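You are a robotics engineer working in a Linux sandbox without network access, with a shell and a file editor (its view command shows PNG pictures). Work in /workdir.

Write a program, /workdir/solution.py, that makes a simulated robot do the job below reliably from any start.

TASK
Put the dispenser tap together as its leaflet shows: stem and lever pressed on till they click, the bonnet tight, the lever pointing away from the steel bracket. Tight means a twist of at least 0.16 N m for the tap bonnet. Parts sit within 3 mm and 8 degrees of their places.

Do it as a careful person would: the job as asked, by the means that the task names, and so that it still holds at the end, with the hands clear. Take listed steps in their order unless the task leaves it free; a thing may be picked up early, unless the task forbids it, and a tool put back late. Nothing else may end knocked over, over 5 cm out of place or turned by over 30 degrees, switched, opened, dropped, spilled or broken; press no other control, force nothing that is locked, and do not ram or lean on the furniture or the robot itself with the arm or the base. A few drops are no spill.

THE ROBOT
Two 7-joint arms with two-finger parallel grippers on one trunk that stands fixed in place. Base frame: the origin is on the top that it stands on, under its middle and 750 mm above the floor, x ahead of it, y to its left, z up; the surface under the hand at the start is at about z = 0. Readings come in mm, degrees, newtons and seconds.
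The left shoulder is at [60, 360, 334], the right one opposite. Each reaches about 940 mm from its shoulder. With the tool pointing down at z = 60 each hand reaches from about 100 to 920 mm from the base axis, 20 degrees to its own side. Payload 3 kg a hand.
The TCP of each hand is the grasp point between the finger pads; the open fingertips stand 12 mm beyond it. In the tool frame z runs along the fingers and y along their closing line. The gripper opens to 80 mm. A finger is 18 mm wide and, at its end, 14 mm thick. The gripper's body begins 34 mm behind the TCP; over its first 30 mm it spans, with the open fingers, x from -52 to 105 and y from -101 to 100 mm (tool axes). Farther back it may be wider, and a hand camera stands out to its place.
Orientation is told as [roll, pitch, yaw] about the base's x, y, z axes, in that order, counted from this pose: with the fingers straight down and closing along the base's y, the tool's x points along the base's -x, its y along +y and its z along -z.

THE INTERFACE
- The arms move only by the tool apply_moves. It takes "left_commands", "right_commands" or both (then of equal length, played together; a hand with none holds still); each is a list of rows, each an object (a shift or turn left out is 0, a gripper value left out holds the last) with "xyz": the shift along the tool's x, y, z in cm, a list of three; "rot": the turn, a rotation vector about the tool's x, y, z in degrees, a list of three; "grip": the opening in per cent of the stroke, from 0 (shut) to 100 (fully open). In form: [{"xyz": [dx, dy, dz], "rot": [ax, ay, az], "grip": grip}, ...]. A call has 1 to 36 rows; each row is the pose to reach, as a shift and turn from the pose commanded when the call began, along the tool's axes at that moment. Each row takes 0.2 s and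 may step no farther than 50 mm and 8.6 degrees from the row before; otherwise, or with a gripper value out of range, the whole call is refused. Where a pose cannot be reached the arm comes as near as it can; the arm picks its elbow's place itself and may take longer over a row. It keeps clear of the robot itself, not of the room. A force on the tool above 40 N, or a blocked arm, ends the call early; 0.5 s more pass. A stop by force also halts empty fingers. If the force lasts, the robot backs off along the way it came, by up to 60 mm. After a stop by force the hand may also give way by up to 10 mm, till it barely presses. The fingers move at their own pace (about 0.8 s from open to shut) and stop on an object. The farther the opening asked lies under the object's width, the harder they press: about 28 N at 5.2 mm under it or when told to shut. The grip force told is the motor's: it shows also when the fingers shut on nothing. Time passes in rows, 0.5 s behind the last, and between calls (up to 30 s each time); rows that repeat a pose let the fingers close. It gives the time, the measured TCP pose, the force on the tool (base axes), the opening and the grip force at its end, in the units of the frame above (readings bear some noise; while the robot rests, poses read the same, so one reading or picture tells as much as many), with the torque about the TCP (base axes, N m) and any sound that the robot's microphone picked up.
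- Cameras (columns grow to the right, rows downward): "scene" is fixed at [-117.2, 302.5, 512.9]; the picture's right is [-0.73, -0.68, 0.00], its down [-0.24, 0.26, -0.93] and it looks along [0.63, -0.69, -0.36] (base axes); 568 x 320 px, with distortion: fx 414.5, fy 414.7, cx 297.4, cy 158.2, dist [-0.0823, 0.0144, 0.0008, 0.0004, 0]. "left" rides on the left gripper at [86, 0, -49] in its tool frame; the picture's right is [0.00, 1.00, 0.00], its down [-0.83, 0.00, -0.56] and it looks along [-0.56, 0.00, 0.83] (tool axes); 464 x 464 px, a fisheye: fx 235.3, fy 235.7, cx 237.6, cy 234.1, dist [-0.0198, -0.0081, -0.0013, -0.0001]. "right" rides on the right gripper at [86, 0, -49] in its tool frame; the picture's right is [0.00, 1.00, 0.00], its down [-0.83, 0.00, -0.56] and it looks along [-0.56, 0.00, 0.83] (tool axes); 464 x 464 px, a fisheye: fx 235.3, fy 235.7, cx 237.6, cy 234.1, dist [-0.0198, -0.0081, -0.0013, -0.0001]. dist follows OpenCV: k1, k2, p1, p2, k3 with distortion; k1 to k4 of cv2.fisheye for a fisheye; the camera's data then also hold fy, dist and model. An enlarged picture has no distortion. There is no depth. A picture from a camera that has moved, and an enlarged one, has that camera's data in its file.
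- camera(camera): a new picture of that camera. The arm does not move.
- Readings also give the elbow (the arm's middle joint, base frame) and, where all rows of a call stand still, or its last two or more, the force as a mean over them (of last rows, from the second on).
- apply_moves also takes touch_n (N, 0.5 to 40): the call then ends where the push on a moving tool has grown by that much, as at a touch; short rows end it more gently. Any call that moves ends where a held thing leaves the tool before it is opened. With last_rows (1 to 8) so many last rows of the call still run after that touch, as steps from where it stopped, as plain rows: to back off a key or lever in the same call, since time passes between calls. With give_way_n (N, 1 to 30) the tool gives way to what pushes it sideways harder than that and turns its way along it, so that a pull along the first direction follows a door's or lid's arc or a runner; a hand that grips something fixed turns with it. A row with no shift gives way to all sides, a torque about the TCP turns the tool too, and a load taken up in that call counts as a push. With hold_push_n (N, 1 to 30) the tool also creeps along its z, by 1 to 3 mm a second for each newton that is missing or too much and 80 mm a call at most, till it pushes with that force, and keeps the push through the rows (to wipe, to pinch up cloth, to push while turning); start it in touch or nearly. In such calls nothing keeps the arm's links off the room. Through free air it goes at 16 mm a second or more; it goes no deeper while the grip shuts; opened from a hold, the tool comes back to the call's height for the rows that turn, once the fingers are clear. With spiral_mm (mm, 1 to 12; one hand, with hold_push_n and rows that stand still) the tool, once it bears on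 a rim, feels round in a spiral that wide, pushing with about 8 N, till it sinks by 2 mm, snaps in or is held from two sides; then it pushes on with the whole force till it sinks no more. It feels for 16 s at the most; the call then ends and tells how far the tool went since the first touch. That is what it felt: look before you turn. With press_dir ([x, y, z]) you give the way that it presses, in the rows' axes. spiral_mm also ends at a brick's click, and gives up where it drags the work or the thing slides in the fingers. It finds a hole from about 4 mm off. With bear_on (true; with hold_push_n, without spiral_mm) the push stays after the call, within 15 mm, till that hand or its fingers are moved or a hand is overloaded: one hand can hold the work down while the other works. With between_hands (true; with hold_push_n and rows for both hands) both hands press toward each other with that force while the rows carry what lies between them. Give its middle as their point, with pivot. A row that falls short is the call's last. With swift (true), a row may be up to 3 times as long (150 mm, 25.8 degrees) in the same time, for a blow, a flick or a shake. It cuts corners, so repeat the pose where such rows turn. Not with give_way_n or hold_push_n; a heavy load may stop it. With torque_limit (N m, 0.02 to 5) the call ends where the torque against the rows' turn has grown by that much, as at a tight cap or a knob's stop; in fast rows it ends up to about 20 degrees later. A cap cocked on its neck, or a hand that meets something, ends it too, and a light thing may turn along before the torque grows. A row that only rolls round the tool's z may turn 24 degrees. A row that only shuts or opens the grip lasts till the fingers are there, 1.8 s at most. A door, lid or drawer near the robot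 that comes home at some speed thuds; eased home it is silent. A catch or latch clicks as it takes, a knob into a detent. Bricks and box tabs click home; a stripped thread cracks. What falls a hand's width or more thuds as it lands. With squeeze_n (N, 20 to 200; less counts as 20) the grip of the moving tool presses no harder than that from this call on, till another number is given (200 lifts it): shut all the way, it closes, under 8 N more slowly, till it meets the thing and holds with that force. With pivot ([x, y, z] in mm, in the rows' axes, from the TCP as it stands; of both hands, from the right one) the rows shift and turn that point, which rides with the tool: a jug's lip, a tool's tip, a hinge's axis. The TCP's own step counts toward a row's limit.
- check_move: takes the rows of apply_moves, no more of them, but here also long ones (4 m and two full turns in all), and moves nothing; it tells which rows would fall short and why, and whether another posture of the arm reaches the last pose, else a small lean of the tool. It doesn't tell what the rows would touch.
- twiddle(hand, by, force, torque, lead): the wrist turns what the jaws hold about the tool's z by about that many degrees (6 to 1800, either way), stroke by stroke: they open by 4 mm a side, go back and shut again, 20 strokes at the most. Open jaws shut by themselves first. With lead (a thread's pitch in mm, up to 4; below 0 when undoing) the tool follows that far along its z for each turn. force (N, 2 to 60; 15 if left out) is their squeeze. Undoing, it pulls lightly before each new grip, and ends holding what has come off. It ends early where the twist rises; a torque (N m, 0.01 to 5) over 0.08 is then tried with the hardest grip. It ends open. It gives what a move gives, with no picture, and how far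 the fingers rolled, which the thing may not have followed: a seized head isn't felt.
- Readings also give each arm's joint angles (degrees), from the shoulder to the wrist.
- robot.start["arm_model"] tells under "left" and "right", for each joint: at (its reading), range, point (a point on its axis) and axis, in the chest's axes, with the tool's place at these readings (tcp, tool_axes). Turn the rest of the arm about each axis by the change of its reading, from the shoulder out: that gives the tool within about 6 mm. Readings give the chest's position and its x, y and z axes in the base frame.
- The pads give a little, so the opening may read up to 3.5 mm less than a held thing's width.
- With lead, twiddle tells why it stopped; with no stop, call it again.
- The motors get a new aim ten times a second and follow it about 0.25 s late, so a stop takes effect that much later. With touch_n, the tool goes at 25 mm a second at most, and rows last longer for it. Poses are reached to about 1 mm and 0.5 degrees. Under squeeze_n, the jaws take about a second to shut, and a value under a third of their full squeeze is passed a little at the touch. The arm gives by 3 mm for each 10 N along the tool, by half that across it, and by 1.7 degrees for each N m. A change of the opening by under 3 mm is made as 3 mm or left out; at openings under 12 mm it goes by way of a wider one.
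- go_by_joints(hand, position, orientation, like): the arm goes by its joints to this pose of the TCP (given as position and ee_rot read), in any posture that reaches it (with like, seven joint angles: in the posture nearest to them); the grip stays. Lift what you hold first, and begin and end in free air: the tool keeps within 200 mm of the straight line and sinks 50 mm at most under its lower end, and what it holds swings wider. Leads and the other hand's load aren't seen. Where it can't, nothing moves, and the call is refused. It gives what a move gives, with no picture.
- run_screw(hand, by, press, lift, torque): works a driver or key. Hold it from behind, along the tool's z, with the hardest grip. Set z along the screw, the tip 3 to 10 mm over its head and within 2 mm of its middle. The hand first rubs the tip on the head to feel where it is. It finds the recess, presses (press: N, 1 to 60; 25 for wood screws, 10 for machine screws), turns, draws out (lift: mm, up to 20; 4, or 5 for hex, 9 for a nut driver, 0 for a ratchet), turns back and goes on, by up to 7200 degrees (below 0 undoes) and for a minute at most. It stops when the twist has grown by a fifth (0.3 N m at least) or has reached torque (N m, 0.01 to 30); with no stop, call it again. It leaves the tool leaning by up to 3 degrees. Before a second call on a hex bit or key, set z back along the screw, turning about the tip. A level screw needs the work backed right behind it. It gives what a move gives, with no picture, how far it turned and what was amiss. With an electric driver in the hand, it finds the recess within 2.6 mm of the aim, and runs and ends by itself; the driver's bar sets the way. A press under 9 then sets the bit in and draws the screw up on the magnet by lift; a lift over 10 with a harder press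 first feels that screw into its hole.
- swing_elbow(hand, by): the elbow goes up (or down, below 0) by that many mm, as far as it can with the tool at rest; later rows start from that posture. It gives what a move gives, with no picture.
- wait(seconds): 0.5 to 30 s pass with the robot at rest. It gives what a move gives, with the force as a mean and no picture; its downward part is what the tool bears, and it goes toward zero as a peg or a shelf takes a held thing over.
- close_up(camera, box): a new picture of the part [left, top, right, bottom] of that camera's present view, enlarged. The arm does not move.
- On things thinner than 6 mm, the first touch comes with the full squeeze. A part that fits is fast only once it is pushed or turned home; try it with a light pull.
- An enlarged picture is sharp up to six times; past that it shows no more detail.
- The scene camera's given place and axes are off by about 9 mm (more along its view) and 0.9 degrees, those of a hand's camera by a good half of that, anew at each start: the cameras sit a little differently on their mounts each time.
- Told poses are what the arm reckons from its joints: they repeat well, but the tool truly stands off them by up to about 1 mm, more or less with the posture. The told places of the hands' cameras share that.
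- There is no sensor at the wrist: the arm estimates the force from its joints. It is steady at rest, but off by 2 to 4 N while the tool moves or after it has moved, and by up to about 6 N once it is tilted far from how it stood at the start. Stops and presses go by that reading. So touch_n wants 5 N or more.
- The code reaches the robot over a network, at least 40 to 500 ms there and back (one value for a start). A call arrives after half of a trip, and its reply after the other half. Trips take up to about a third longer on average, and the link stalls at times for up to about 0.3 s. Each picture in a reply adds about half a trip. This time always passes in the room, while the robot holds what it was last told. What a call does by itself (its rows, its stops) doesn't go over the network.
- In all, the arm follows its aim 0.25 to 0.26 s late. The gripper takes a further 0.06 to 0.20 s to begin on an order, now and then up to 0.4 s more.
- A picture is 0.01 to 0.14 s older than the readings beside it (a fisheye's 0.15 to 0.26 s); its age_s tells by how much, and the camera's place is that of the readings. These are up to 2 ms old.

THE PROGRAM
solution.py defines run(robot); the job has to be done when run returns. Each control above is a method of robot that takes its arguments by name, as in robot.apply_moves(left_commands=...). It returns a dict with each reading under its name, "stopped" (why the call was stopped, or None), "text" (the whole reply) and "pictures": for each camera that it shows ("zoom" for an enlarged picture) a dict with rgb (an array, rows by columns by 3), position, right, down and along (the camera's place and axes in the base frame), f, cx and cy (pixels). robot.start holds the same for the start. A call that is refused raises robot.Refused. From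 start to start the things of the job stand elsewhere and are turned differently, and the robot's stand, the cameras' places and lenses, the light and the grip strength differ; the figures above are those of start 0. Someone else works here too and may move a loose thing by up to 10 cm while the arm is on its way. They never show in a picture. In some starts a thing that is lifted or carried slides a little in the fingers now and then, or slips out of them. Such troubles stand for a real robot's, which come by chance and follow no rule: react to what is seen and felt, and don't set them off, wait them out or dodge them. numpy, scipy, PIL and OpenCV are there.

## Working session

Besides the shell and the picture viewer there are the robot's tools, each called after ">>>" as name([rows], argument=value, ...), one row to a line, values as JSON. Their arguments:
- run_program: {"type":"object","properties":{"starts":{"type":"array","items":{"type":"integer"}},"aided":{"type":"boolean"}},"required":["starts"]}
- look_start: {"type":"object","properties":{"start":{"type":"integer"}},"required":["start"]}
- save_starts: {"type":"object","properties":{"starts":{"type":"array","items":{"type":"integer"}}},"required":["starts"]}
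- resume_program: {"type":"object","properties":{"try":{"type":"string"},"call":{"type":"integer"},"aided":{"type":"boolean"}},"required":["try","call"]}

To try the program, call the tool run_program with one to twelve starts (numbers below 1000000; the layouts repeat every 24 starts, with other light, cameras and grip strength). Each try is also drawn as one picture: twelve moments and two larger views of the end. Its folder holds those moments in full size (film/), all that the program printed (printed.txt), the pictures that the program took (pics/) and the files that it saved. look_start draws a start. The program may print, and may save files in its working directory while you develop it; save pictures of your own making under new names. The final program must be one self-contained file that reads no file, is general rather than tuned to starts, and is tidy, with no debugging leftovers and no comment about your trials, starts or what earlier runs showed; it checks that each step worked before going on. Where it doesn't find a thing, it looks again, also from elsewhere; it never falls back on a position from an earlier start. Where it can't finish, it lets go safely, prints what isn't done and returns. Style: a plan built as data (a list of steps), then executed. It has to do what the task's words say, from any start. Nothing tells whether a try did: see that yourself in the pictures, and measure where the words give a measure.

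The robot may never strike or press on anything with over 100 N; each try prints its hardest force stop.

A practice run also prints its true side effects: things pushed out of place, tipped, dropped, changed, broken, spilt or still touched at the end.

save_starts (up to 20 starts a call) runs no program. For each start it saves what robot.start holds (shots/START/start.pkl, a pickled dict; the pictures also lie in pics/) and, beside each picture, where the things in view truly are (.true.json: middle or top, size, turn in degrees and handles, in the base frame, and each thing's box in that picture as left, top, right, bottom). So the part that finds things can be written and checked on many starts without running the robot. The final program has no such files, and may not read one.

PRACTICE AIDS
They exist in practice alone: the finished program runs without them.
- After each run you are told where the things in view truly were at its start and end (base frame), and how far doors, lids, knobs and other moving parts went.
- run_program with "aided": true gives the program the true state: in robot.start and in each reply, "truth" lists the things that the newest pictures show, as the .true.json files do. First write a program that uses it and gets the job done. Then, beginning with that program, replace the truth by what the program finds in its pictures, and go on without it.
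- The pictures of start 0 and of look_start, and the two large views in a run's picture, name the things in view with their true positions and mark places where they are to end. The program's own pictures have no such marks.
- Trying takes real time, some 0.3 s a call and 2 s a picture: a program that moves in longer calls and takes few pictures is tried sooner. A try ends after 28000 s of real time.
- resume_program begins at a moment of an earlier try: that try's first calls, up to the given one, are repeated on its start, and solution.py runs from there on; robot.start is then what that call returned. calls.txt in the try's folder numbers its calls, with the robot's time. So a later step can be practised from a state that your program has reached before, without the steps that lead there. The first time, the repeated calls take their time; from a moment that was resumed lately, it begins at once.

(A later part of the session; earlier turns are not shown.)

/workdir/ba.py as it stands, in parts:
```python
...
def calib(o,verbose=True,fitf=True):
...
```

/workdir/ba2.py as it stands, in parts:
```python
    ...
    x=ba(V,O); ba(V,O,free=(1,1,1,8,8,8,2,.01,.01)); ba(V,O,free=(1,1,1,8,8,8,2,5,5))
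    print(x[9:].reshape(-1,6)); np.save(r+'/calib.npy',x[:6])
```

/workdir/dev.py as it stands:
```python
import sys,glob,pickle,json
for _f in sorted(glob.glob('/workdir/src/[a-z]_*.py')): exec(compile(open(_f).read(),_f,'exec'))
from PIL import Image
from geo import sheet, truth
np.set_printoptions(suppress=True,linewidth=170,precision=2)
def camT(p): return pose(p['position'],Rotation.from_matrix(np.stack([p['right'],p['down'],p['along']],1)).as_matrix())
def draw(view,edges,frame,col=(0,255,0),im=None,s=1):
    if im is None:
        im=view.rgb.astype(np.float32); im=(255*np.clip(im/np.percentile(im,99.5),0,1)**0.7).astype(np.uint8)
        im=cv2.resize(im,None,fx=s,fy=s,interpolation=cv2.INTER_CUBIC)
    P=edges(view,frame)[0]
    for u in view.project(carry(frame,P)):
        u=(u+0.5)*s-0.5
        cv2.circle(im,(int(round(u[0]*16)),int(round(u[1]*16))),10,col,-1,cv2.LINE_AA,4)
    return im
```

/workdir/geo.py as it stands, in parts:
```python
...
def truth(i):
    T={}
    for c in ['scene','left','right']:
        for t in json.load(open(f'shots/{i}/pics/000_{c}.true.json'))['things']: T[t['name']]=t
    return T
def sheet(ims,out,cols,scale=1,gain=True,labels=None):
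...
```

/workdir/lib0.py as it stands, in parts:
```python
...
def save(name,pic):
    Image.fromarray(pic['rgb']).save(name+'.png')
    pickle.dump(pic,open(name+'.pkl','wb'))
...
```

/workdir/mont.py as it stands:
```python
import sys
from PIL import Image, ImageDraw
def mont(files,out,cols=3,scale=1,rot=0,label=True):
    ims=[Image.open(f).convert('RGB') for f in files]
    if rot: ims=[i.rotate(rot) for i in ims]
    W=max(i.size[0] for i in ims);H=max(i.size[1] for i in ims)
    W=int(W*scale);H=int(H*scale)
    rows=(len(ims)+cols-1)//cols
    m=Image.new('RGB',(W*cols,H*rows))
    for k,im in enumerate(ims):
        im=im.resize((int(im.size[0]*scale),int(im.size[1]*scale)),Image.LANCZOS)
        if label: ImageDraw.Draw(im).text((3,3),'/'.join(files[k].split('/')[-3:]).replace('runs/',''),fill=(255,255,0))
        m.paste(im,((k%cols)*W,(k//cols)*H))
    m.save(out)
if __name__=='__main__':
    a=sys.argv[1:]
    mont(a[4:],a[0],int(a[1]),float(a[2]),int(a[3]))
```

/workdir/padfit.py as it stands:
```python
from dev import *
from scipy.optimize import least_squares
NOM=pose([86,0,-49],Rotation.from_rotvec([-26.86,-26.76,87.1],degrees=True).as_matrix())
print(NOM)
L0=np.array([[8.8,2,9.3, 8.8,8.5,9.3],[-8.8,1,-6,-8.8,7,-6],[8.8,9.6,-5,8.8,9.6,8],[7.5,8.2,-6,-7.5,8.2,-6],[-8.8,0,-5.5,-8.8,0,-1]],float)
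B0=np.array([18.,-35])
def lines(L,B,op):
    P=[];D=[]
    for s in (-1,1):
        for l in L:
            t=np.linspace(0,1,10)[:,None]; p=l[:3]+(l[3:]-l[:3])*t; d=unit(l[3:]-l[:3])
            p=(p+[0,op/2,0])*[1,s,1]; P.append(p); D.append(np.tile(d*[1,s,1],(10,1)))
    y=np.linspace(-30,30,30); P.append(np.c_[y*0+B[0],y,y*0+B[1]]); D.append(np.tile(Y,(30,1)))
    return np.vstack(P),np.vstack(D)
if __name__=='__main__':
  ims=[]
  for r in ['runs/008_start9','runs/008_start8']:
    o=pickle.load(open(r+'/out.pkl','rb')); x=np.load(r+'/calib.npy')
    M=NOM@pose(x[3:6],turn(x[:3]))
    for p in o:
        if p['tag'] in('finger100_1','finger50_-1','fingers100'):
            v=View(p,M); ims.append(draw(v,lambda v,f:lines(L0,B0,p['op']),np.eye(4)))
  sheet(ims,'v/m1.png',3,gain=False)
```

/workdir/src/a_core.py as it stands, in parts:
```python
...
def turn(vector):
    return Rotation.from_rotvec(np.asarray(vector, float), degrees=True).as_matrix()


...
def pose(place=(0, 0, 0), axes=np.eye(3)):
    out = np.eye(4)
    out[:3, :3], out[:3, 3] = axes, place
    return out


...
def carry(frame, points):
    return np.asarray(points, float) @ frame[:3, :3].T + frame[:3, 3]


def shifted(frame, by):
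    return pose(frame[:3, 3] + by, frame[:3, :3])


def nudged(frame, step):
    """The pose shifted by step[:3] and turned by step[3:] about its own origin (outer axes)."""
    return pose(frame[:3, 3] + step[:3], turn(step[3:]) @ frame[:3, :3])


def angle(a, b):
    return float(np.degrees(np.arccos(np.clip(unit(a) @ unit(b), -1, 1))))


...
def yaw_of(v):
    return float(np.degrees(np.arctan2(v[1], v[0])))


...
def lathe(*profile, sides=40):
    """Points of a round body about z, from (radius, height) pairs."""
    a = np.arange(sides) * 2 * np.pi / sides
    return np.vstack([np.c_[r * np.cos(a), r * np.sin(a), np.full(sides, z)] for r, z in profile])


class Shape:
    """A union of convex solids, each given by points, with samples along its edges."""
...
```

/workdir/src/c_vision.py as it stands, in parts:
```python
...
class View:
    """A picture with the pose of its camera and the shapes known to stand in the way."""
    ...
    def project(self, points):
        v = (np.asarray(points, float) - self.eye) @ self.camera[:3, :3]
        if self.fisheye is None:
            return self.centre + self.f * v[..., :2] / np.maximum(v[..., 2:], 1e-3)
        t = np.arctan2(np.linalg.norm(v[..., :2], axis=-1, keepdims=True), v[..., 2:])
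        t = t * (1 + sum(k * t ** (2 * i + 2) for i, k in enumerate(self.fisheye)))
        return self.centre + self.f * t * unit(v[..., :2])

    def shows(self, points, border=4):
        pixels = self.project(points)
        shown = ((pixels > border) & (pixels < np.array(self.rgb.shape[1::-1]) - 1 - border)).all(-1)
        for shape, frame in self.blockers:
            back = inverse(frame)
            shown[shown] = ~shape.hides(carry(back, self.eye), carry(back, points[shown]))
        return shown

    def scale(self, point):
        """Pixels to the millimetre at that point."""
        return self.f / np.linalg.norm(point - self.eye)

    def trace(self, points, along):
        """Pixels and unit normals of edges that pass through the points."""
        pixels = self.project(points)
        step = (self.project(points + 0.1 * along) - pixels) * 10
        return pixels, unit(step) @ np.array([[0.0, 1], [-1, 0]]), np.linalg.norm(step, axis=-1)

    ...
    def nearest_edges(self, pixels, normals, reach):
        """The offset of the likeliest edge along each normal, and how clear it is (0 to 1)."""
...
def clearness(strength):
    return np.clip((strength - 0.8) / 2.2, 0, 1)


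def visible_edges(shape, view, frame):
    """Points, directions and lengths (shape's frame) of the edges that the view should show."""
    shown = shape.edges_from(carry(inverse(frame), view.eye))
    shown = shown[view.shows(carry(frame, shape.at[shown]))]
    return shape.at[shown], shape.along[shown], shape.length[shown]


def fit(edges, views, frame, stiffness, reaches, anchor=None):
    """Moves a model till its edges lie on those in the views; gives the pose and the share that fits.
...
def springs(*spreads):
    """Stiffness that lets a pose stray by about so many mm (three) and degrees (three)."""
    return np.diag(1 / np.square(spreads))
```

>>> run_program(starts=[1,3,11,16], aided=true)

```text
start 1: the program ran to its end; ended at 103 s after 133 calls; force stops 0; side effects: none; picture: runs/009_start1/film.png
truly, at the start (base frame, mm): seal cup middle [273.0, -275.0, 10.0], turned 19.0 degrees; tap spring middle [411.0, -393.0, 6.0], turned 44.0 degrees; valve stem middle [441.0, -287.0, 6.0], turned 8.0 degrees; tap bonnet middle [435.0, -510.0, 10.0], turned -155.0 degrees; blue tap lever middle [353.0, -490.0, 19.0], turned 147.0 degrees; mill spindle middle [403.0, -95.0, 68.0], turned -90.0 degrees; spring collar middle [403.0, -41.0, 18.0], turned -90.0 degrees; mill spring middle [403.0, 13.0, 20.0], turned -90.0 degrees; grind ring middle [406.0, 67.0, 21.0], turned -90.0 degrees; tap parts board middle [322.0, -522.0, 13.0], turned -102.0 degrees; hand mill leaflet middle [642.0, 230.0, 133.0], turned -90.0 degrees; thumb nut middle [346.0, -44.0, 21.0], turned -90.0 degrees; thumb nut middle [346.0, 9.0, 21.0], turned -90.0 degrees; domed nut middle [346.0, -98.0, 23.0], turned -90.0 degrees; mill parts board middle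 [348.0, -15.0, 11.0], turned -90.0 degrees; cone burr middle [342.0, 65.0, 23.0], turned -90.0 degrees
truly, at the end (base frame, mm): seal cup middle [273.0, -275.0, 10.0], turned 19.0 degrees; tap spring middle [411.0, -393.0, 6.0], turned 44.0 degrees; valve stem middle [441.0, -287.0, 6.0], turned 8.0 degrees; tap bonnet middle [435.0, -510.0, 10.0], turned -155.0 degrees; blue tap lever middle [353.0, -490.0, 19.0], turned 147.0 degrees; dispenser tap leaflet middle [607.0, -359.0, 133.0], turned -80.0 degrees; tap parts board middle [322.0, -522.0, 13.0], turned -102.0 degrees; hand mill leaflet middle [642.0, 230.0, 133.0], turned -90.0 degrees; mill spindle middle [403.0, -95.0, 68.0], turned -90.0 degrees; mill case middle [333.0, 200.0, 69.0], turned -90.0 degrees; domed nut middle [346.0, -98.0, 23.0], turned -90.0 degrees; ring burr middle [423.0, 355.0, 9.0], turned -90.0 degrees; grind ring middle [406.0, 67.0, 21.0], turned -90.0 degrees; crank knob middle [290.0, -70.0, 29.0], turned -90.0 degrees; cone burr middle [342.0, 65.0, 23.0], turned -90.0 degrees; spring collar middle [403.0, -41.0, 18.0], turned -90.0 degrees

start 3: the program ran to its end; ended at 105 s after 133 calls; force stops 0; side effects: none; picture: runs/009_start3/film.png
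truly, at the start (base frame, mm): seal cup middle [236.0, -573.0, 10.0], turned 128.0 degrees; tap spring middle [455.0, -338.0, 6.0], turned 5.0 degrees; valve stem middle [269.0, -313.0, 6.0], turned -10.0 degrees; tap bonnet middle [454.0, -540.0, 10.0], turned 10.0 degrees; blue tap lever middle [337.0, -576.0, 11.0], turned -151.0 degrees; mill spindle middle [403.0, -95.0, 68.0], turned -90.0 degrees; mill spring middle [403.0, 13.0, 20.0], turned -90.0 degrees; spring collar middle [403.0, -41.0, 18.0], turned -90.0 degrees; grind ring middle [406.0, 67.0, 21.0], turned -90.0 degrees; thumb nut middle [346.0, 9.0, 21.0], turned -90.0 degrees; thumb nut middle [346.0, -44.0, 21.0], turned -90.0 degrees; cone burr middle [342.0, 65.0, 23.0], turned -90.0 degrees; hand mill leaflet middle [642.0, 230.0, 133.0], turned -90.0 degrees; mill parts board middle [348.0, -15.0, 11.0], turned -90.0 degrees; domed nut middle [346.0, -98.0, 23.0], turned -90.0 degrees; tap parts board middle [348.0, -495.0, 13.0], turned -90.0 degrees
truly, at the end (base frame, mm): seal cup middle [236.0, -573.0, 10.0], turned 128.0 degrees; tap spring middle [455.0, -338.0, 6.0], turned 5.0 degrees; valve stem middle [269.0, -313.0, 6.0], turned -10.0 degrees; tap bonnet middle [454.0, -540.0, 10.0], turned 10.0 degrees; blue tap lever middle [337.0, -576.0, 11.0], turned -151.0 degrees; dispenser tap leaflet middle [624.0, -409.0, 133.0], turned -86.0 degrees; tap parts board middle [348.0, -495.0, 13.0], turned -90.0 degrees; hand mill leaflet middle [642.0, 230.0, 133.0], turned -90.0 degrees; mill spindle middle [403.0, -95.0, 68.0], turned -90.0 degrees; mill case middle [333.0, 200.0, 69.0], turned -90.0 degrees; domed nut middle [346.0, -98.0, 23.0], turned -90.0 degrees; ring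 burr middle [423.0, 355.0, 9.0], turned -90.0 degrees; grind ring middle [406.0, 67.0, 21.0], turned -90.0 degrees; crank knob middle [290.0, -70.0, 29.0], turned -90.0 degrees; spring collar middle [403.0, -41.0, 18.0], turned -90.0 degrees; cone burr middle [342.0, 65.0, 23.0], turned -90.0 degrees

start 11: the program ran to its end; ended at 97 s after 129 calls; force stops 0; side effects: none; picture: runs/009_start11/film.png
truly, at the start (base frame, mm): seal cup middle [241.0, -334.0, 10.0], turned -15.0 degrees; tap spring middle [223.0, -575.0, 20.0], turned -99.0 degrees; valve stem middle [462.0, -468.0, 6.0], turned -64.0 degrees; tap bonnet middle [338.0, -361.0, 12.0], turned 70.0 degrees; blue tap lever middle [455.0, -524.0, 6.0], turned 66.0 degrees; mill spindle middle [403.0, -95.0, 68.0], turned -90.0 degrees; dispenser tap leaflet middle [623.0, -368.0, 133.0], turned -85.0 degrees; hand mill leaflet middle [642.0, 230.0, 133.0], turned -90.0 degrees; mill spring middle [403.0, 13.0, 20.0], turned -90.0 degrees; spring collar middle [403.0, -41.0, 18.0], turned -90.0 degrees; grind ring middle [406.0, 67.0, 21.0], turned -90.0 degrees; thumb nut middle [346.0, 9.0, 21.0], turned -90.0 degrees; thumb nut middle [346.0, -44.0, 21.0], turned -90.0 degrees; domed nut middle [346.0, -98.0, 23.0], turned -90.0 degrees; mill parts board middle [348.0, -15.0, 11.0], turned -90.0 degrees; cone burr middle [342.0, 65.0, 23.0], turned -90.0 degrees
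truly, at the end (base frame, mm): seal cup middle [241.0, -334.0, 10.0], turned -15.0 degrees; tap spring middle [223.0, -575.0, 20.0], turned -99.0 degrees; valve stem middle [462.0, -468.0, 6.0], turned -64.0 degrees; tap bonnet middle [338.0, -361.0, 12.0], turned 70.0 degrees; blue tap lever middle [455.0, -524.0, 6.0], turned 66.0 degrees; dispenser tap leaflet middle [623.0, -368.0, 133.0], turned -85.0 degrees; tap parts board middle [248.0, -503.0, 13.0], turned -65.0 degrees; hand mill leaflet middle [642.0, 230.0, 133.0], turned -90.0 degrees; mill spindle middle [403.0, -95.0, 68.0], turned -90.0 degrees; mill case middle [333.0, 200.0, 69.0], turned -90.0 degrees; domed nut middle [346.0, -98.0, 23.0], turned -90.0 degrees; ring burr middle [423.0, 355.0, 9.0], turned -90.0 degrees; grind ring middle [406.0, 67.0, 21.0], turned -90.0 degrees; crank knob middle [290.0, -70.0, 29.0], turned -90.0 degrees; spring collar middle [403.0, -41.0, 18.0], turned -90.0 degrees

start 16: the program ran to its end; ended at 115 s after 133 calls; force stops 0; side effects: none; picture: runs/009_start16/film.png
truly, at the start (base frame, mm): seal cup middle [279.0, -174.0, 10.0], turned 60.0 degrees; tap spring middle [449.0, -449.0, 6.0], turned 170.0 degrees; valve stem middle [401.0, -292.0, 6.0], turned -19.0 degrees; tap bonnet middle [209.0, -291.0, 24.0], turned -17.0 degrees; blue tap lever middle [442.0, -391.0, 6.0], turned -46.0 degrees; mill spindle middle [403.0, 5.0, 68.0], turned -90.0 degrees; dispenser tap leaflet middle [616.0, -295.0, 133.0], turned -87.0 degrees; spring collar middle [403.0, 59.0, 18.0], turned -90.0 degrees; domed nut middle [346.0, 2.0, 23.0], turned -90.0 degrees; tap parts board middle [254.0, -356.0, 13.0], turned -82.0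 degrees; mill spring middle [403.0, 113.0, 20.0], turned -90.0 degrees; thumb nut middle [346.0, 56.0, 21.0], turned -90.0 degrees; thumb nut middle [346.0, 109.0, 21.0], turned -90.0 degrees; grind ring middle [406.0, 167.0, 21.0], turned -90.0 degrees; mill parts board middle [348.0, 85.0, 11.0], turned -90.0 degrees; crank knob middle [290.0, 30.0, 29.0], turned -90.0 degrees
truly, at the end (base frame, mm): seal cup middle [279.0, -174.0, 10.0], turned 60.0 degrees; tap spring middle [449.0, -449.0, 6.0], turned 170.0 degrees; valve stem middle [401.0, -292.0, 6.0], turned -19.0 degrees; tap bonnet middle [209.0, -291.0, 24.0], turned -17.0 degrees; blue tap lever middle [442.0, -391.0, 6.0], turned -46.0 degrees; dispenser tap leaflet middle [616.0, -295.0, 133.0], turned -87.0 degrees; tap parts board middle [254.0, -356.0, 13.0], turned -82.0 degrees; hand mill leaflet middle [642.0, 330.0, 133.0], turned -90.0 degrees; mill spindle middle [403.0, 5.0, 68.0], turned -90.0 degrees; mill case middle [333.0, 300.0, 69.0], turned -90.0 degrees; grind ring middle [406.0, 167.0, 21.0], turned -90.0 degrees; domed nut middle [346.0, 2.0, 23.0], turned -90.0 degrees; mill spring middle [403.0, 113.0, 20.0], turned -90.0 degrees; cone burr middle [342.0, 165.0, 23.0], turned -90.0 degrees; thumb nut middle [346.0, 109.0, 21.0], turned -90.0 degrees; spring collar middle [403.0, 59.0, 18.0], turned -90.0 degrees
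```

```bash
cd /workdir; sed -i 's/x=ba(V,O); ba(V,O,free.*$/x=ba(V,O,free=(1,1,1,8,8,15,.01,.01,.01),pe=(.03,.15))/; s/print(x\[9:\].reshape(-1,6)); //' ba2.py; sed -i 's/^print(NOM)//' padfit.py; python3 ba2.py runs/008_start* runs/009_start*
cat > padfit2.py <<'E'
from padfit import *
runs=sorted(glob.glob('runs/00[89]_start*'))
D=[];X0=[]
for r in runs:
    o=pickle.load(open(r+'/out.pkl','rb')); X0.append(np.load(r+'/calib.npy'))
    D.append([p for p in o if p['tag'].startswith('finger')])
X0=np.array(X0)
ms=[np.mean([Rotation.from_matrix(p['tcp'][1].T@camT(p)[:3,:3]).as_matrix() for p in pickle.load(open(r+'/out.pkl','rb'))],0) for r in runs]
NOM[:3,:3]=Rotation.from_matrix(np.mean(ms,0)).as_matrix(); print(NOM.round(5).tolist())
def unpack(x): return L0+x[:30].reshape(5,6),B0+x[30:32],X0+x[32:].reshape(-1,6)
views=[[View(p,NOM) for p in d] for d in D]
def setcam(v,c): v.camera=NOM@pose(c[3:6],turn(c[:3])); v.eye=v.camera[:3,3]
x=np.zeros(32+6*len(runs))
for reach in (1.2,0.8,0.4,0.3,0.3):
    L,B,C=unpack(x); obs=[]
    for i,d in enumerate(D):
        for p,v in zip(d,views[i]):
            setcam(v,C[i]); P,Dd=lines(L,B,p['op']); ok=v.shows(P)
            if p['op']<20: ok[40:50]=False; ok[90:100]=False
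            uv,n,_=v.trace(P,Dd); sc=v.scale(np.zeros(3)); off,cl=v.nearest_edges(uv,n,max(2,reach*sc))
            obs.append((i,v,p['op'],uv+n*off[:,None],n,ok*cl,sc))
    def res(x):
        L,B,C=unpack(x); out=[]
        for i,v,op,uv,n,w,sc in obs:
            setcam(v,C[i]); out.append(((v.project(lines(L,B,op)[0])-uv)*n).sum(1)*w/sc/0.1)
        return np.r_[np.concatenate(out),x[:30]/0.4,x[30:32]/2,(x[32:].reshape(-1,6)/[.04,.04,.04,.15,.15,.3]).ravel()]
    s=least_squares(res,x,loss='soft_l1',max_nfev=8); x=s.x
L,B,C=unpack(x); print(L,B); print(C-X0); print(C)
r=s.fun[:130*len(obs)].reshape(-1,130)*0.1; w=np.array([o[5] for o in obs])>0.5
for k in range(13): print(k,w[:,k*10:k*10+10].sum(),np.median(abs(r[:,k*10:k*10+10][w[:,k*10:k*10+10]])).round(3),end='; ')
for r,c in zip(runs,C): np.save(r+'/calib2.npy',c)
ims=[]
for i,d in enumerate(D):
    for p,v in zip(d,views[i]):
        if p['tag'] in('finger100_1','fingers50'): setcam(v,C[i]); ims.append(draw(v,lambda v,f:lines(L,B,p['op']),np.eye(4)))
sheet(ims,'v/m1.png',4,gain=False,scale=0.8)
E
python3 padfit2.py
```

```text
runs/008_start8
 obs 733 inl 626 med 0.16 x [-0.01  0.86  0.57  1.84 -1.8  15.19 -0.    0.   -0.  ] pose sd [0.01 0.02 0.01 0.07 0.06 0.08] prior cost 18.0
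runs/008_start9
 obs 419 inl 378 med 0.18 x [-0.   -0.25 -0.21  0.98 -0.12 -8.43 -0.   -0.   -0.  ] pose sd [0.01 0.01 0.01 0.03 0.04 0.04] prior cost 5.0
runs/009_start1
 obs 1276 inl 1028 med 0.19 x [ 0.26  0.12 -0.45  5.73  1.47 -2.09  0.    0.   -0.  ] pose sd [0.01 0.03 0.01 0.11 0.07 0.1 ] prior cost 31.0
runs/009_start11
 obs 1145 inl 939 med 0.2 x [-0.23 -0.49 -0.3   3.55  3.74 -5.43  0.    0.   -0.  ] pose sd [0.01 0.01 0.01 0.05 0.14 0.07] prior cost 23.0
runs/009_start16
 obs 779 inl 682 med 0.16 x [ 0.14 -0.17  0.03 -2.39  1.76 -8.62 -0.    0.   -0.  ] pose sd [0.02 0.02 0.01 0.08 0.08 0.06] prior cost 19.0
runs/009_start3
 obs 491 inl 436 med 0.18 x [-0.18  0.24 -0.12  2.85 -1.71  0.17 -0.    0.   -0.  ] pose sd [0.01 0.01 0.01 0.05 0.04 0.07] prior cost 10.0
[[0.00015, -0.82645, -0.563, 86.0], [1.0, -0.00029, 0.00069, 0.0], [-0.00073, -0.563, 0.82645, -49.0], [0.0, 0.0, 0.0, 1.0]]
[[ 6.73  2.04 11.05  7.2   8.54 10.84]
 [-8.82  1.01 -5.55 -8.71  7.01 -5.75]
 [ 8.89  9.48 -5.    8.77  9.49  8.  ]
 [ 7.51  8.05 -6.11 -7.5   8.08 -6.11]
 [-8.71  0.06 -5.5  -8.6  -0.   -1.01]] [ 16.5  -35.17]
[[-0.02 -0.1  -0.03  0.12 -0.24 -0.14]
 [ 0.01 -0.07  0.07 -0.02  0.1  -0.01]
 [ 0.18 -0.1   0.08  0.07  0.2   0.02]
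 [-0.13 -0.03 -0.05 -0.1  -0.04 -0.28]
 [-0.2  -0.    0.03 -0.06 -0.45 -0.31]
 [ 0.4  -0.08 -0.01 -0.03  0.34 -0.1 ]]
[[-0.04  0.76  0.54  1.96 -2.04 15.05]
 [ 0.   -0.32 -0.14  0.96 -0.02 -8.44]
 [ 0.44  0.02 -0.37  5.8   1.66 -2.07]
 [-0.36 -0.51 -0.35  3.45  3.7  -5.71]
 [-0.06 -0.18  0.07 -2.45  1.31 -8.93]
 [ 0.22  0.16 -0.13  2.82 -1.37  0.08]]
0 348 0.05; 1 351 0.058; 2 351 0.059; 3 337 0.031; 4 239 0.068; 5 358 0.047; 6 376 0.068; 7 361 0.066; 8 358 0.066; 9 239 0.046; 10 167 0.164; 11 157 0.077; 12 163 0.12; 
```

View /workdir/v/m1.png

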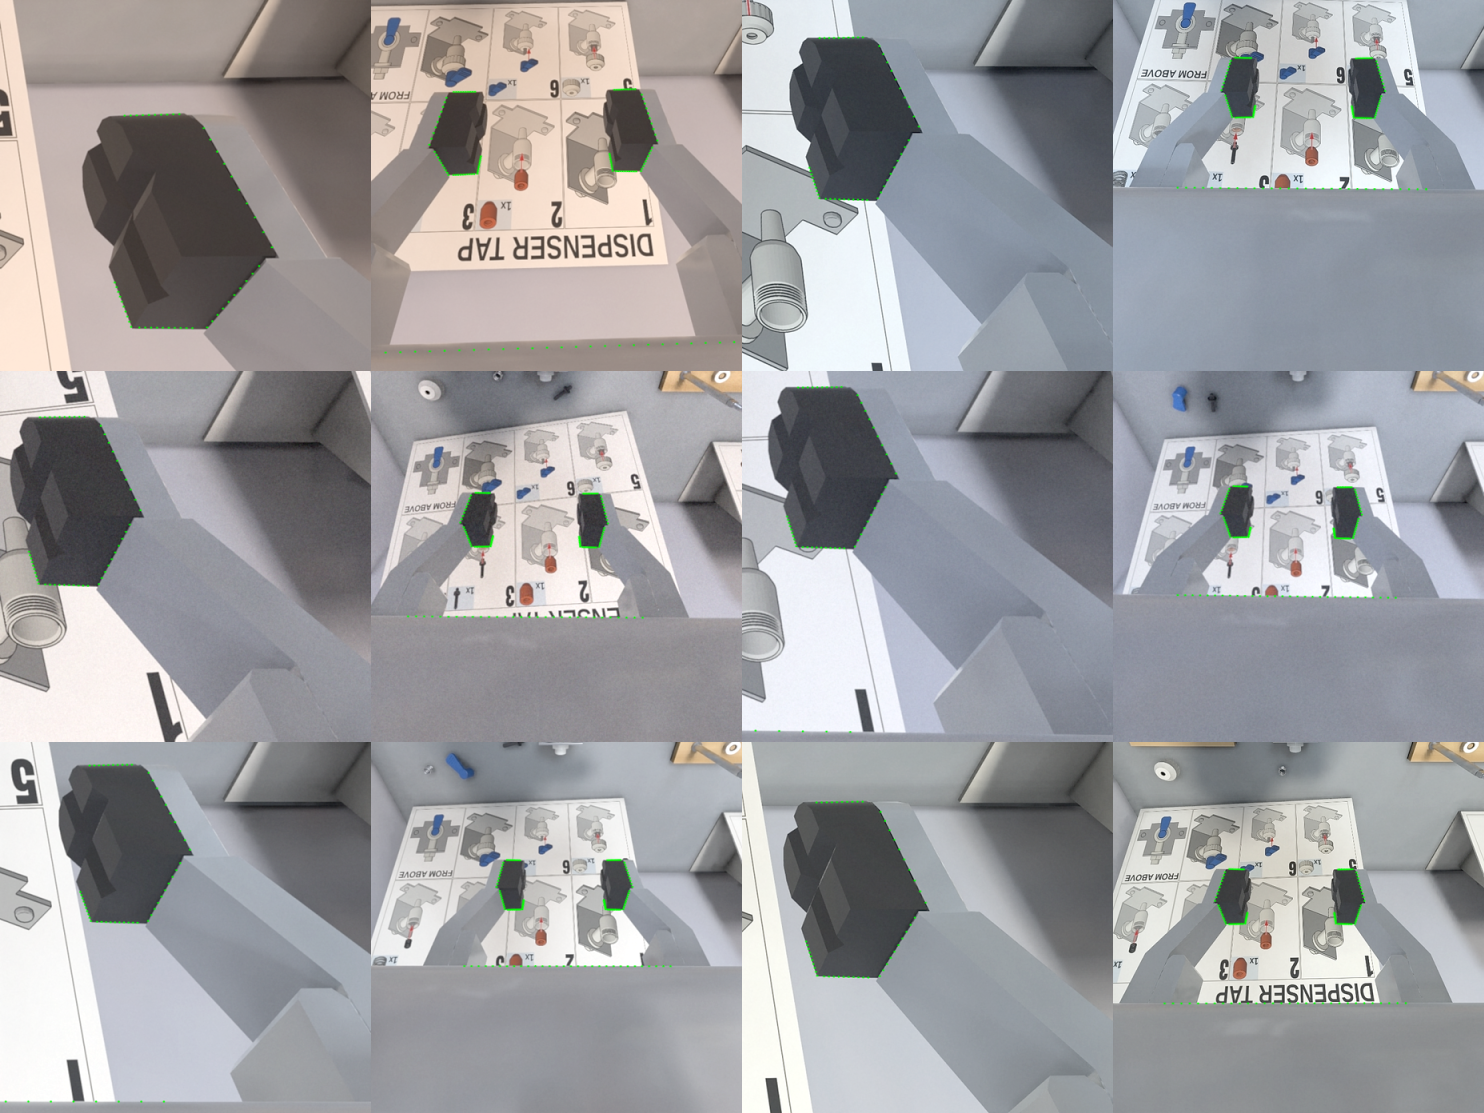

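```bash
cd /workdir; cat >> dev.py <<'E'
NOM=pose([86,0,-49],Rotation.from_matrix([[0,-0.82645,-0.563],[1,0,0],[0,-0.563,0.82645]]).as_matrix())
def loadrun(r):
    o=pickle.load(open(r+'/out.pkl','rb')); x=np.load(r+'/calib.npy')
    dl=np.mean([p['position']-p['tcp'][0]-p['tcp'][1]@[86,0,-49] for p in o],0)
    V={}
    for p in o:
        v=View(p,shifted(camT(p),-dl)@pose(x[3:6],turn(x[:3]))); v.pic=p
        V[p['tag']+('F' if 'model' in p else '')]=v
    return V
E
python3 - <<'E'
from dev import *
ims=[];lab=[]
for r,ks in (('runs/009_start11',(2,3)),('runs/009_start16',(2,3)),('runs/009_start3',(2,3))):
    V=loadrun(r)
    for n in ['valve stem','blue tap lever']:
        for k in ks:
            v=V[f'p{k} {n}']; ims.append(v.rgb[82:382,82:382]); lab.append(r[-2:]+f' {k}')
sheet(ims,'v/m1.png',4,scale=1.3,labels=lab)
E
```

```text
(no output)
```

View /workdir/v/m1.png

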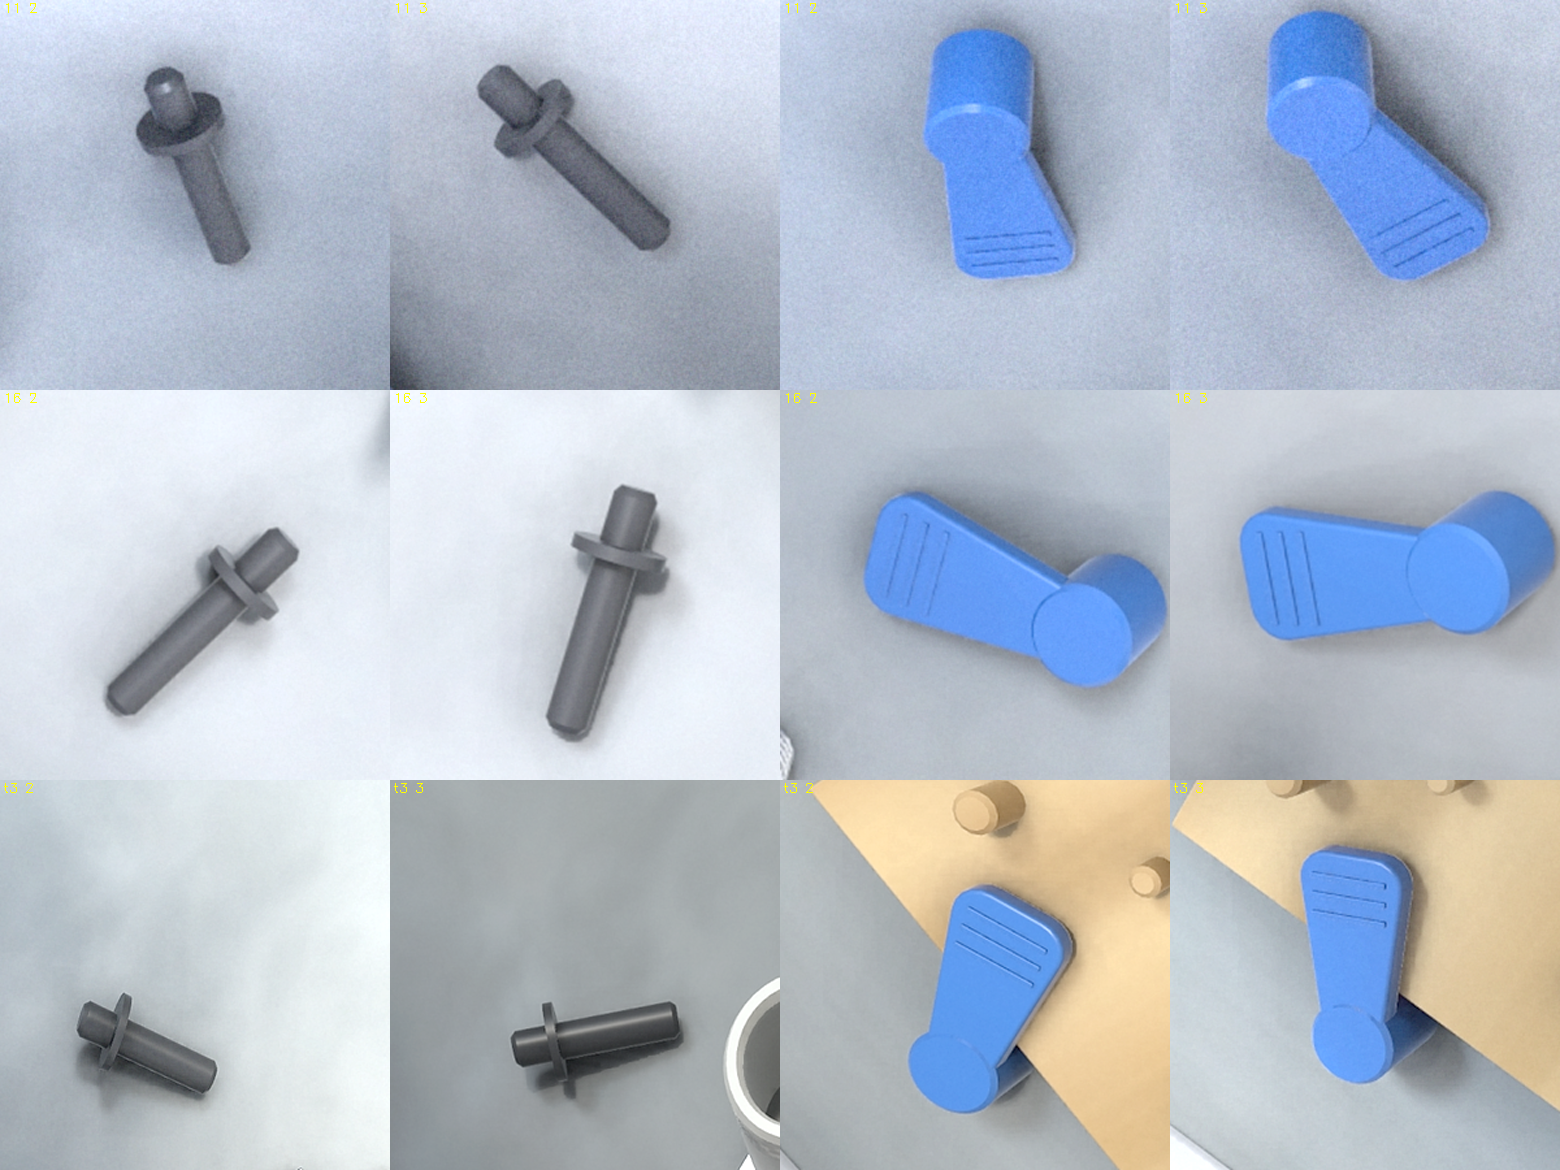

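```bash
cd /workdir; cat >> src/c_vision.py <<'E'


def edge_cells(view, size):
    """For eight directions, whether an edge shows in or next to each cell of that many pixels."""
    gx, gy = view.slopes
    directions = np.arange(8) * np.pi / 8
    slopes = [np.linalg.norm(gx * np.cos(a) + gy * np.sin(a), axis=2) for a in directions]
    width = int(size) | 1
    cells = []
    for k in range(8):
        found = clearness((slopes[k] - 1.5 * slopes[(k + 4) % 8]) / view.grain)
        found = cv2.dilate(cv2.blur(found, (3, 3)), np.ones((width, width), np.uint8))
        found = cv2.resize(found, None, fx=1 / size, fy=1 / size, interpolation=cv2.INTER_AREA)
        cells.append(np.pad(0.5 * found + 0.5 * cv2.dilate(found, np.ones((3, 3), np.uint8)), 1))
    return np.array(cells)


def search(shape, views, frames, shifts, step, keep):
    """Tries each pose at each shift against the views' edges; gives the few best poses."""
    centre = np.mean([f[:3, 3] for f in frames], axis=0) + shifts.mean(0)
    sizes = [max(step * v.scale(centre), 1.0) for v in views]
    maps = [edge_cells(v, s) for v, s in zip(views, sizes)]
    best = []
    for frame in frames:
        frame, score = shifted(frame, shifts.mean(0)), np.zeros(len(shifts))
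        for view, size, cells in zip(views, sizes, maps):
            points, along, length = visible_edges(shape, view, frame)
            if len(points) < 4:
                continue
            pixels, normals, stretch = view.trace(carry(frame, points), along @ frame[:3, :3].T)
            length = np.cumsum(length * stretch) / view.scale(centre)
            some = np.searchsorted(length, (np.arange(90) + 0.5) * length[-1] / 90)
            direction = np.round(np.arctan2(normals[some, 1], normals[some, 0]) * 8 / np.pi).astype(int) % 8
            moved = view.project(frame[:3, 3] + shifts - shifts.mean(0)) - view.project(frame[:3, 3])
            at = np.clip(((pixels[some] + moved[:, None] + 0.5) / size + 1).astype(int), 0, cells.shape[1] - 1)
            score += (cells[direction, at[..., 1], at[..., 0]].mean(1) - 0.45) * length[-1]
        best.append((score.max(), shifted(frame, shifts[score.argmax()] - shifts.mean(0))))
    return [frame for _, frame in sorted(best, key=lambda b: -b[0])[:keep]]


def grid(span, step, heights=(0,)):
    side = np.arange(-span, span + step / 2, step)
    return box(side, side, heights)
E
cat > shapefit.py <<'E'
from dev import *
from scipy.optimize import least_squares
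from scipy.spatial import cKDTree
def paddle(p):
    L,w0,w1,r,z0,z1=p
    a=np.radians(np.arange(0,91,15)+0.)
    o=np.vstack([np.c_[L-r+r*np.cos(a),s*(w1-r+r*np.sin(a))] for s in(1,-1)]+[[[6,w0],[6,-w0]]])
    return np.vstack([np.c_[o,np.full(len(o),z)] for z in(z0,z1)])
def across(pts): return pts[:,[2,1,0]]
B={
'seal cup':(lambda p:[lathe((p[0],0),(p[1],p[2]),(p[1],20)),lathe((p[3],19.9),(p[3],20.05))],[5.5,10,6,5]),
'valve stem':(lambda p:[lathe((p[0]-p[1],0),(p[0],p[1]),(p[0],p[2]+.5),sides=24),lathe((p[4],p[2]),(p[4],p[3])),lathe((p[5],p[3]-.5),(p[5],p[7]-p[6]),(p[5]-p[6],p[7]),sides=24)],[3.7,1,8,10,7.5,3.4,1,39]),
'tap bonnet':(lambda p:[lathe((p[0],0),(p[0],p[1]),(p[2],p[3])),lathe((p[4],p[3]-.1),(p[4],p[3]+.05))],[18,14,11.5,20.5,4]),
'tap spring':(lambda p:[lathe((p[0],0),(p[0],p[1])),lathe((p[2],p[1]-.1),(p[2],p[1]+.05))],[7,11.7,5.7]),
'blue tap lever':(lambda p:[lathe((p[0],0),(p[0],p[1]-p[2]),(p[0]-p[2],p[1])),paddle(p[3:])],[9,18,.8,40,7,11,4,13,17.5]),
'tap':(lambda p:[lathe((p[3],p[4]),(p[0],p[2]),(p[0],p[1])),lathe((p[5],p[1]-.1),(p[5],p[1]+.05)),box((p[6],p[7]),(-p[8],p[8]),(0,p[9])),box((p[10],p[7]),(-p[8],p[8]),(0,p[11])),box((-p[12],p[12]),(-p[13],p[13]),(0,p[11]-.01)),across(lathe((p[14],5),(p[14],p[6]),sides=24))+[0,0,p[15]],across(lathe((p[16],p[17]),(p[16],p[6])))+[0,0,p[15]],lathe((p[18],p[19]),(p[18]+1,p[4]+.1),sides=24)],[14.5,70.5,41,8,35,12,42.5,45,30,66,-24.5,2.5,11.5,52,8.5,50,14.5,37,5,15]),
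'tap parts board':(lambda p:[box((-p[0],p[0]),(-p[1],p[1]),(0,p[2])),lathe((p[3],p[2]-.1),(p[3],p[2]+.05))+[p[4],p[5],0],lathe((p[6],p[2]-.1),(p[6],p[2]+.05),sides=24)+[p[7],p[8],0]],[82.5,60,14,11,-54,28,4.5,0,28]),
}
def E(sh): return lambda v,f: visible_edges(sh,v,f)
def rest(sh,R,P):
    c=carry(pose((0,0,0),R),sh.points); m=(c.min(0)+c.max(0))/2
    return pose([P[0]-m[0],P[1]-m[1],-c[:,2].min()],R)
if __name__=='__main__':
  name=sys.argv[1]; build,p0=B[name]; p0=np.array(p0,float); sp=1.5 if 'board' in name or name=='tap' else 0.8
  sh=Shape(*build(p0),spacing=sp); data=[]
  for r in sorted(glob.glob('runs/009_start*')):
    V=loadrun(r); T=truth(int(r.split('start')[1]))
    if name=='tap':
        vs=[V[k] for k in V if k[:4]=='near' and k[-1]!='F']+[V['tap0'],V['tap3'],V['tap4']]
        fr=[pose([338.5,T['mill parts board']['centre'][1]-300,0])]
    else:
        if name not in T or f'p0 {name}' not in V: continue
        vs=[V[f'p{k} {name}'] for k in range(4)]; P=T[name]['centre']
        if name=='valve stem': Rs=[turn(Z*a)@turn(Y*98) for a in range(0,360,15)]
        elif 'lever' in name: Rs=[turn(Z*a)@turn(Y*b) for a in range(0,360,15) for b in(0,22,35)]
        elif 'board' in name: Rs=[turn(Z*T[name]['yaw'])]
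        else: Rs=[np.eye(3)]
        fr=[rest(sh,R,P) for R in Rs]
        fr=search(sh,vs,fr,grid(6,1.2,(0,14) if 'board' not in name else (0,)),1.2,4)
    f,s=max((fit(E(sh),vs,f,springs(9,9,9,20,20,20),[3,2,1.5,1,1,.6,.4]) for f in fr),key=lambda a:a[1])
    print(r,f[:3,3],f[:3,2],round(s,2)); data.append([vs,f])
  p=p0.copy()
  for reach in (1.5,1,.6,.4):
    sh=Shape(*build(p),spacing=sp); obs=[]
    for i,(vs,f) in enumerate(data):
        for v in vs:
            P,D,l=visible_edges(sh,v,f)
            if len(P)<5: continue
            uv,n,st=v.trace(carry(f,P),D@f[:3,:3].T); sc=v.scale(f[:3,3]); off,cl=v.nearest_edges(uv,n,max(2,reach*sc))
            obs.append((i,v,P,D,uv+n*off[:,None],n,cl*np.sqrt(l*st/sc),sc))
    at0=sh.at; cache={}
    def moved(q):
        k=tuple(q)
        if k not in cache:
            s2=Shape(*build(q),spacing=sp); t=cKDTree(np.c_[s2.at,3*abs(s2.along)]); o=[]
            for ob in obs:
                j=t.query(np.c_[ob[2],3*abs(ob[3])])[1]; d=ob[2]-s2.at[j]; o.append(s2.at[j]+s2.along[j]*(d*s2.along[j]).sum(1)[:,None])
            cache[k]=o
        return cache[k]
    n=len(p)
    def res(x):
        Q=moved(p+x[:n]); F=[nudged(f,x[n+6*i:n+6*i+6]) for i,(_,f) in enumerate(data)]
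        return np.concatenate([((v.project(carry(F[i],q))-uv)*nn).sum(1)*w/sc/.1 for q,(i,v,_,_,uv,nn,w,sc) in zip(Q,obs)]+[(p+x[:n]-p0)/1,x[n:]/3])
    def jac(x):
        r0=res(x); return np.stack([(res(x+.02*e)-r0)/.02 for e in np.eye(len(x))],1)
    s=least_squares(res,np.zeros(n+6*len(data)),jac=jac,loss='cauchy',f_scale=2,max_nfev=5); p=p+s.x[:n]
    for i,d in enumerate(data): d[1]=nudged(d[1],s.x[n+6*i:n+6*i+6])
  print(name,p); sh=Shape(*build(p),spacing=sp)
  for vs,f in data: print(f[:3,3],'tilt',round(angle(f[:3,2],Z),1),'yaw',round(yaw_of(f[:3,0]),1),'low',carry(f,sh.points)[:,2].min().round(2),round(fit(E(sh),vs,f,springs(9,9,9,20,20,20),[.4])[1],2))
  ims=[]
  for vs,f in data[::3] if len(data)>3 else data[:2]:
    for v in vs[2:4]:
        im=draw(v,E(sh),f,s=1); 
        if 'board' not in name and name!='tap':
            c=np.clip(v.project(carry(f,sh.points.mean(0))).astype(int),150,314); im=im[c[1]-150:c[1]+150,c[0]-150:c[0]+150]
        ims.append(cv2.resize(im,(400,400)))
  sheet(ims,f'v/sf_{name[-5:].strip()}.png',4,gain=False)
E
(for n in 'seal cup' 'valve stem' 'tap bonnet' 'tap spring'; do python3 shapefit.py "$n"; done > v/sf1.txt 2>&1 &
for n in 'blue tap lever' 'tap' 'tap parts board'; do python3 shapefit.py "$n"; done > v/sf2.txt 2>&1; wait); grep -v '^runs' v/sf1.txt v/sf2.txt -h; python3 mont.py v/m1.png 1 0.85 0 v/sf_cup.png v/sf_l*.png v/sf_stem.png v/sf_tap.png v/sf_board.png 2>/dev/null; ls v
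```

```text
seal cup [5.79 9.88 5.77 4.59]
[ 273.72 -274.08    0.01] tilt 0.5 yaw 1.6 low -0.04 0.97
[ 241.39 -333.9    -0.49] tilt 0.1 yaw 3.1 low -0.5 0.99
[ 278.65 -174.49   -0.5 ] tilt 0.7 yaw -3.5 low -0.56 0.96
[ 236.59 -572.62   -0.67] tilt 0.3 yaw 4.4 low -0.7 0.95
valve stem [ 3.42  1.17  8.85 10.86  7.37  3.37  0.4  38.86]
[ 428.76 -272.08    8.94] tilt 96.7 yaw 60.7 low 0.35 0.76
[ 443.2  -464.2     9.39] tilt 99.5 yaw -165.5 low -0.26 0.82
[ 395.36 -273.54    8.57] tilt 99.3 yaw -179.3 low -1.0 0.74
[ 255.85 -326.08    9.27] tilt 98.4 yaw 172.3 low 0.3 0.81
tap bonnet [18.04 13.11 11.48 20.76  3.89]
[ 436.02 -509.39   -0.41] tilt 0.5 yaw 1.1 low -0.57 0.9
[ 338.9  -359.59    1.46] tilt 5.9 yaw -0.4 low -0.38 0.93
[ 209.92 -291.82   13.49] tilt 0.4 yaw -0.7 low 13.37 0.93
[ 454.88 -539.56   -0.09] tilt 0.3 yaw -0.9 low -0.2 0.99
tap spring [ 6.24 13.48  5.65]
[ 412.87 -393.61   -1.46] tilt 7.1 yaw -5.0 low -2.24 0.74
[ 225.64 -574.36   12.26] tilt 7.7 yaw -19.1 low 11.42 0.75
[ 450.69 -450.62   -2.  ] tilt 6.2 yaw 21.7 low -2.67 0.75
[ 456.62 -336.84   -1.13] tilt 5.6 yaw 7.8 low -1.73 0.86
blue tap lever [ 8.93 18.08  1.   39.88  6.97 10.91  5.93 13.02 17.05]
[ 344.24 -504.9    18.42] tilt 30.4 yaw 50.0 low 10.47 0.85
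[ 439.14 -516.43    3.45] tilt 22.1 yaw -23.9 low 0.09 0.8
[ 455.63 -378.02    3.49] tilt 22.4 yaw -135.2 low 0.08 0.87
[ 345.21 -588.16    0.79] tilt 4.4 yaw 119.1 low 0.11 0.79
tap [ 14.    68.59  40.97   8.    35.21  11.86  42.06  44.88  29.75  63.8  -24.82   0.3   11.66  51.67   8.01  47.92  13.91  36.96   5.36  15.51]
[ 338.69 -314.24    2.32] tilt 0.3 yaw -0.2 low 2.07 0.59
[ 338.6  -314.81    1.97] tilt 0.5 yaw 0.0 low 1.73 0.64
[ 338.53 -214.65    1.37] tilt 0.2 yaw 0.2 low 1.28 0.64
[ 338.74 -314.4     2.69] tilt 0.3 yaw -0.0 low 2.49 0.76
tap parts board [ 82.46  59.98  14.79  10.27 -54.87  29.91   3.72   0.27  29.91]
[ 322.3  -520.84   -1.98] tilt 0.2 yaw -102.6 low -2.32 0.9
[ 254.46 -356.51   -1.91] tilt 0.3 yaw -82.2 low -2.42 0.9
[ 348.54 -494.3    -1.26] tilt 0.1 yaw -90.0 low -1.36 0.95
m1.png
m2.png
m3.png
rights.png
rights2.png
scenes.png
sf1.txt
sf2.txt
sf_board.png
sf_l cup.png
sf_lever.png
sf_onnet.png
sf_pring.png
sf_stem.png
sf_tap.png
top0.png
top1.png
```

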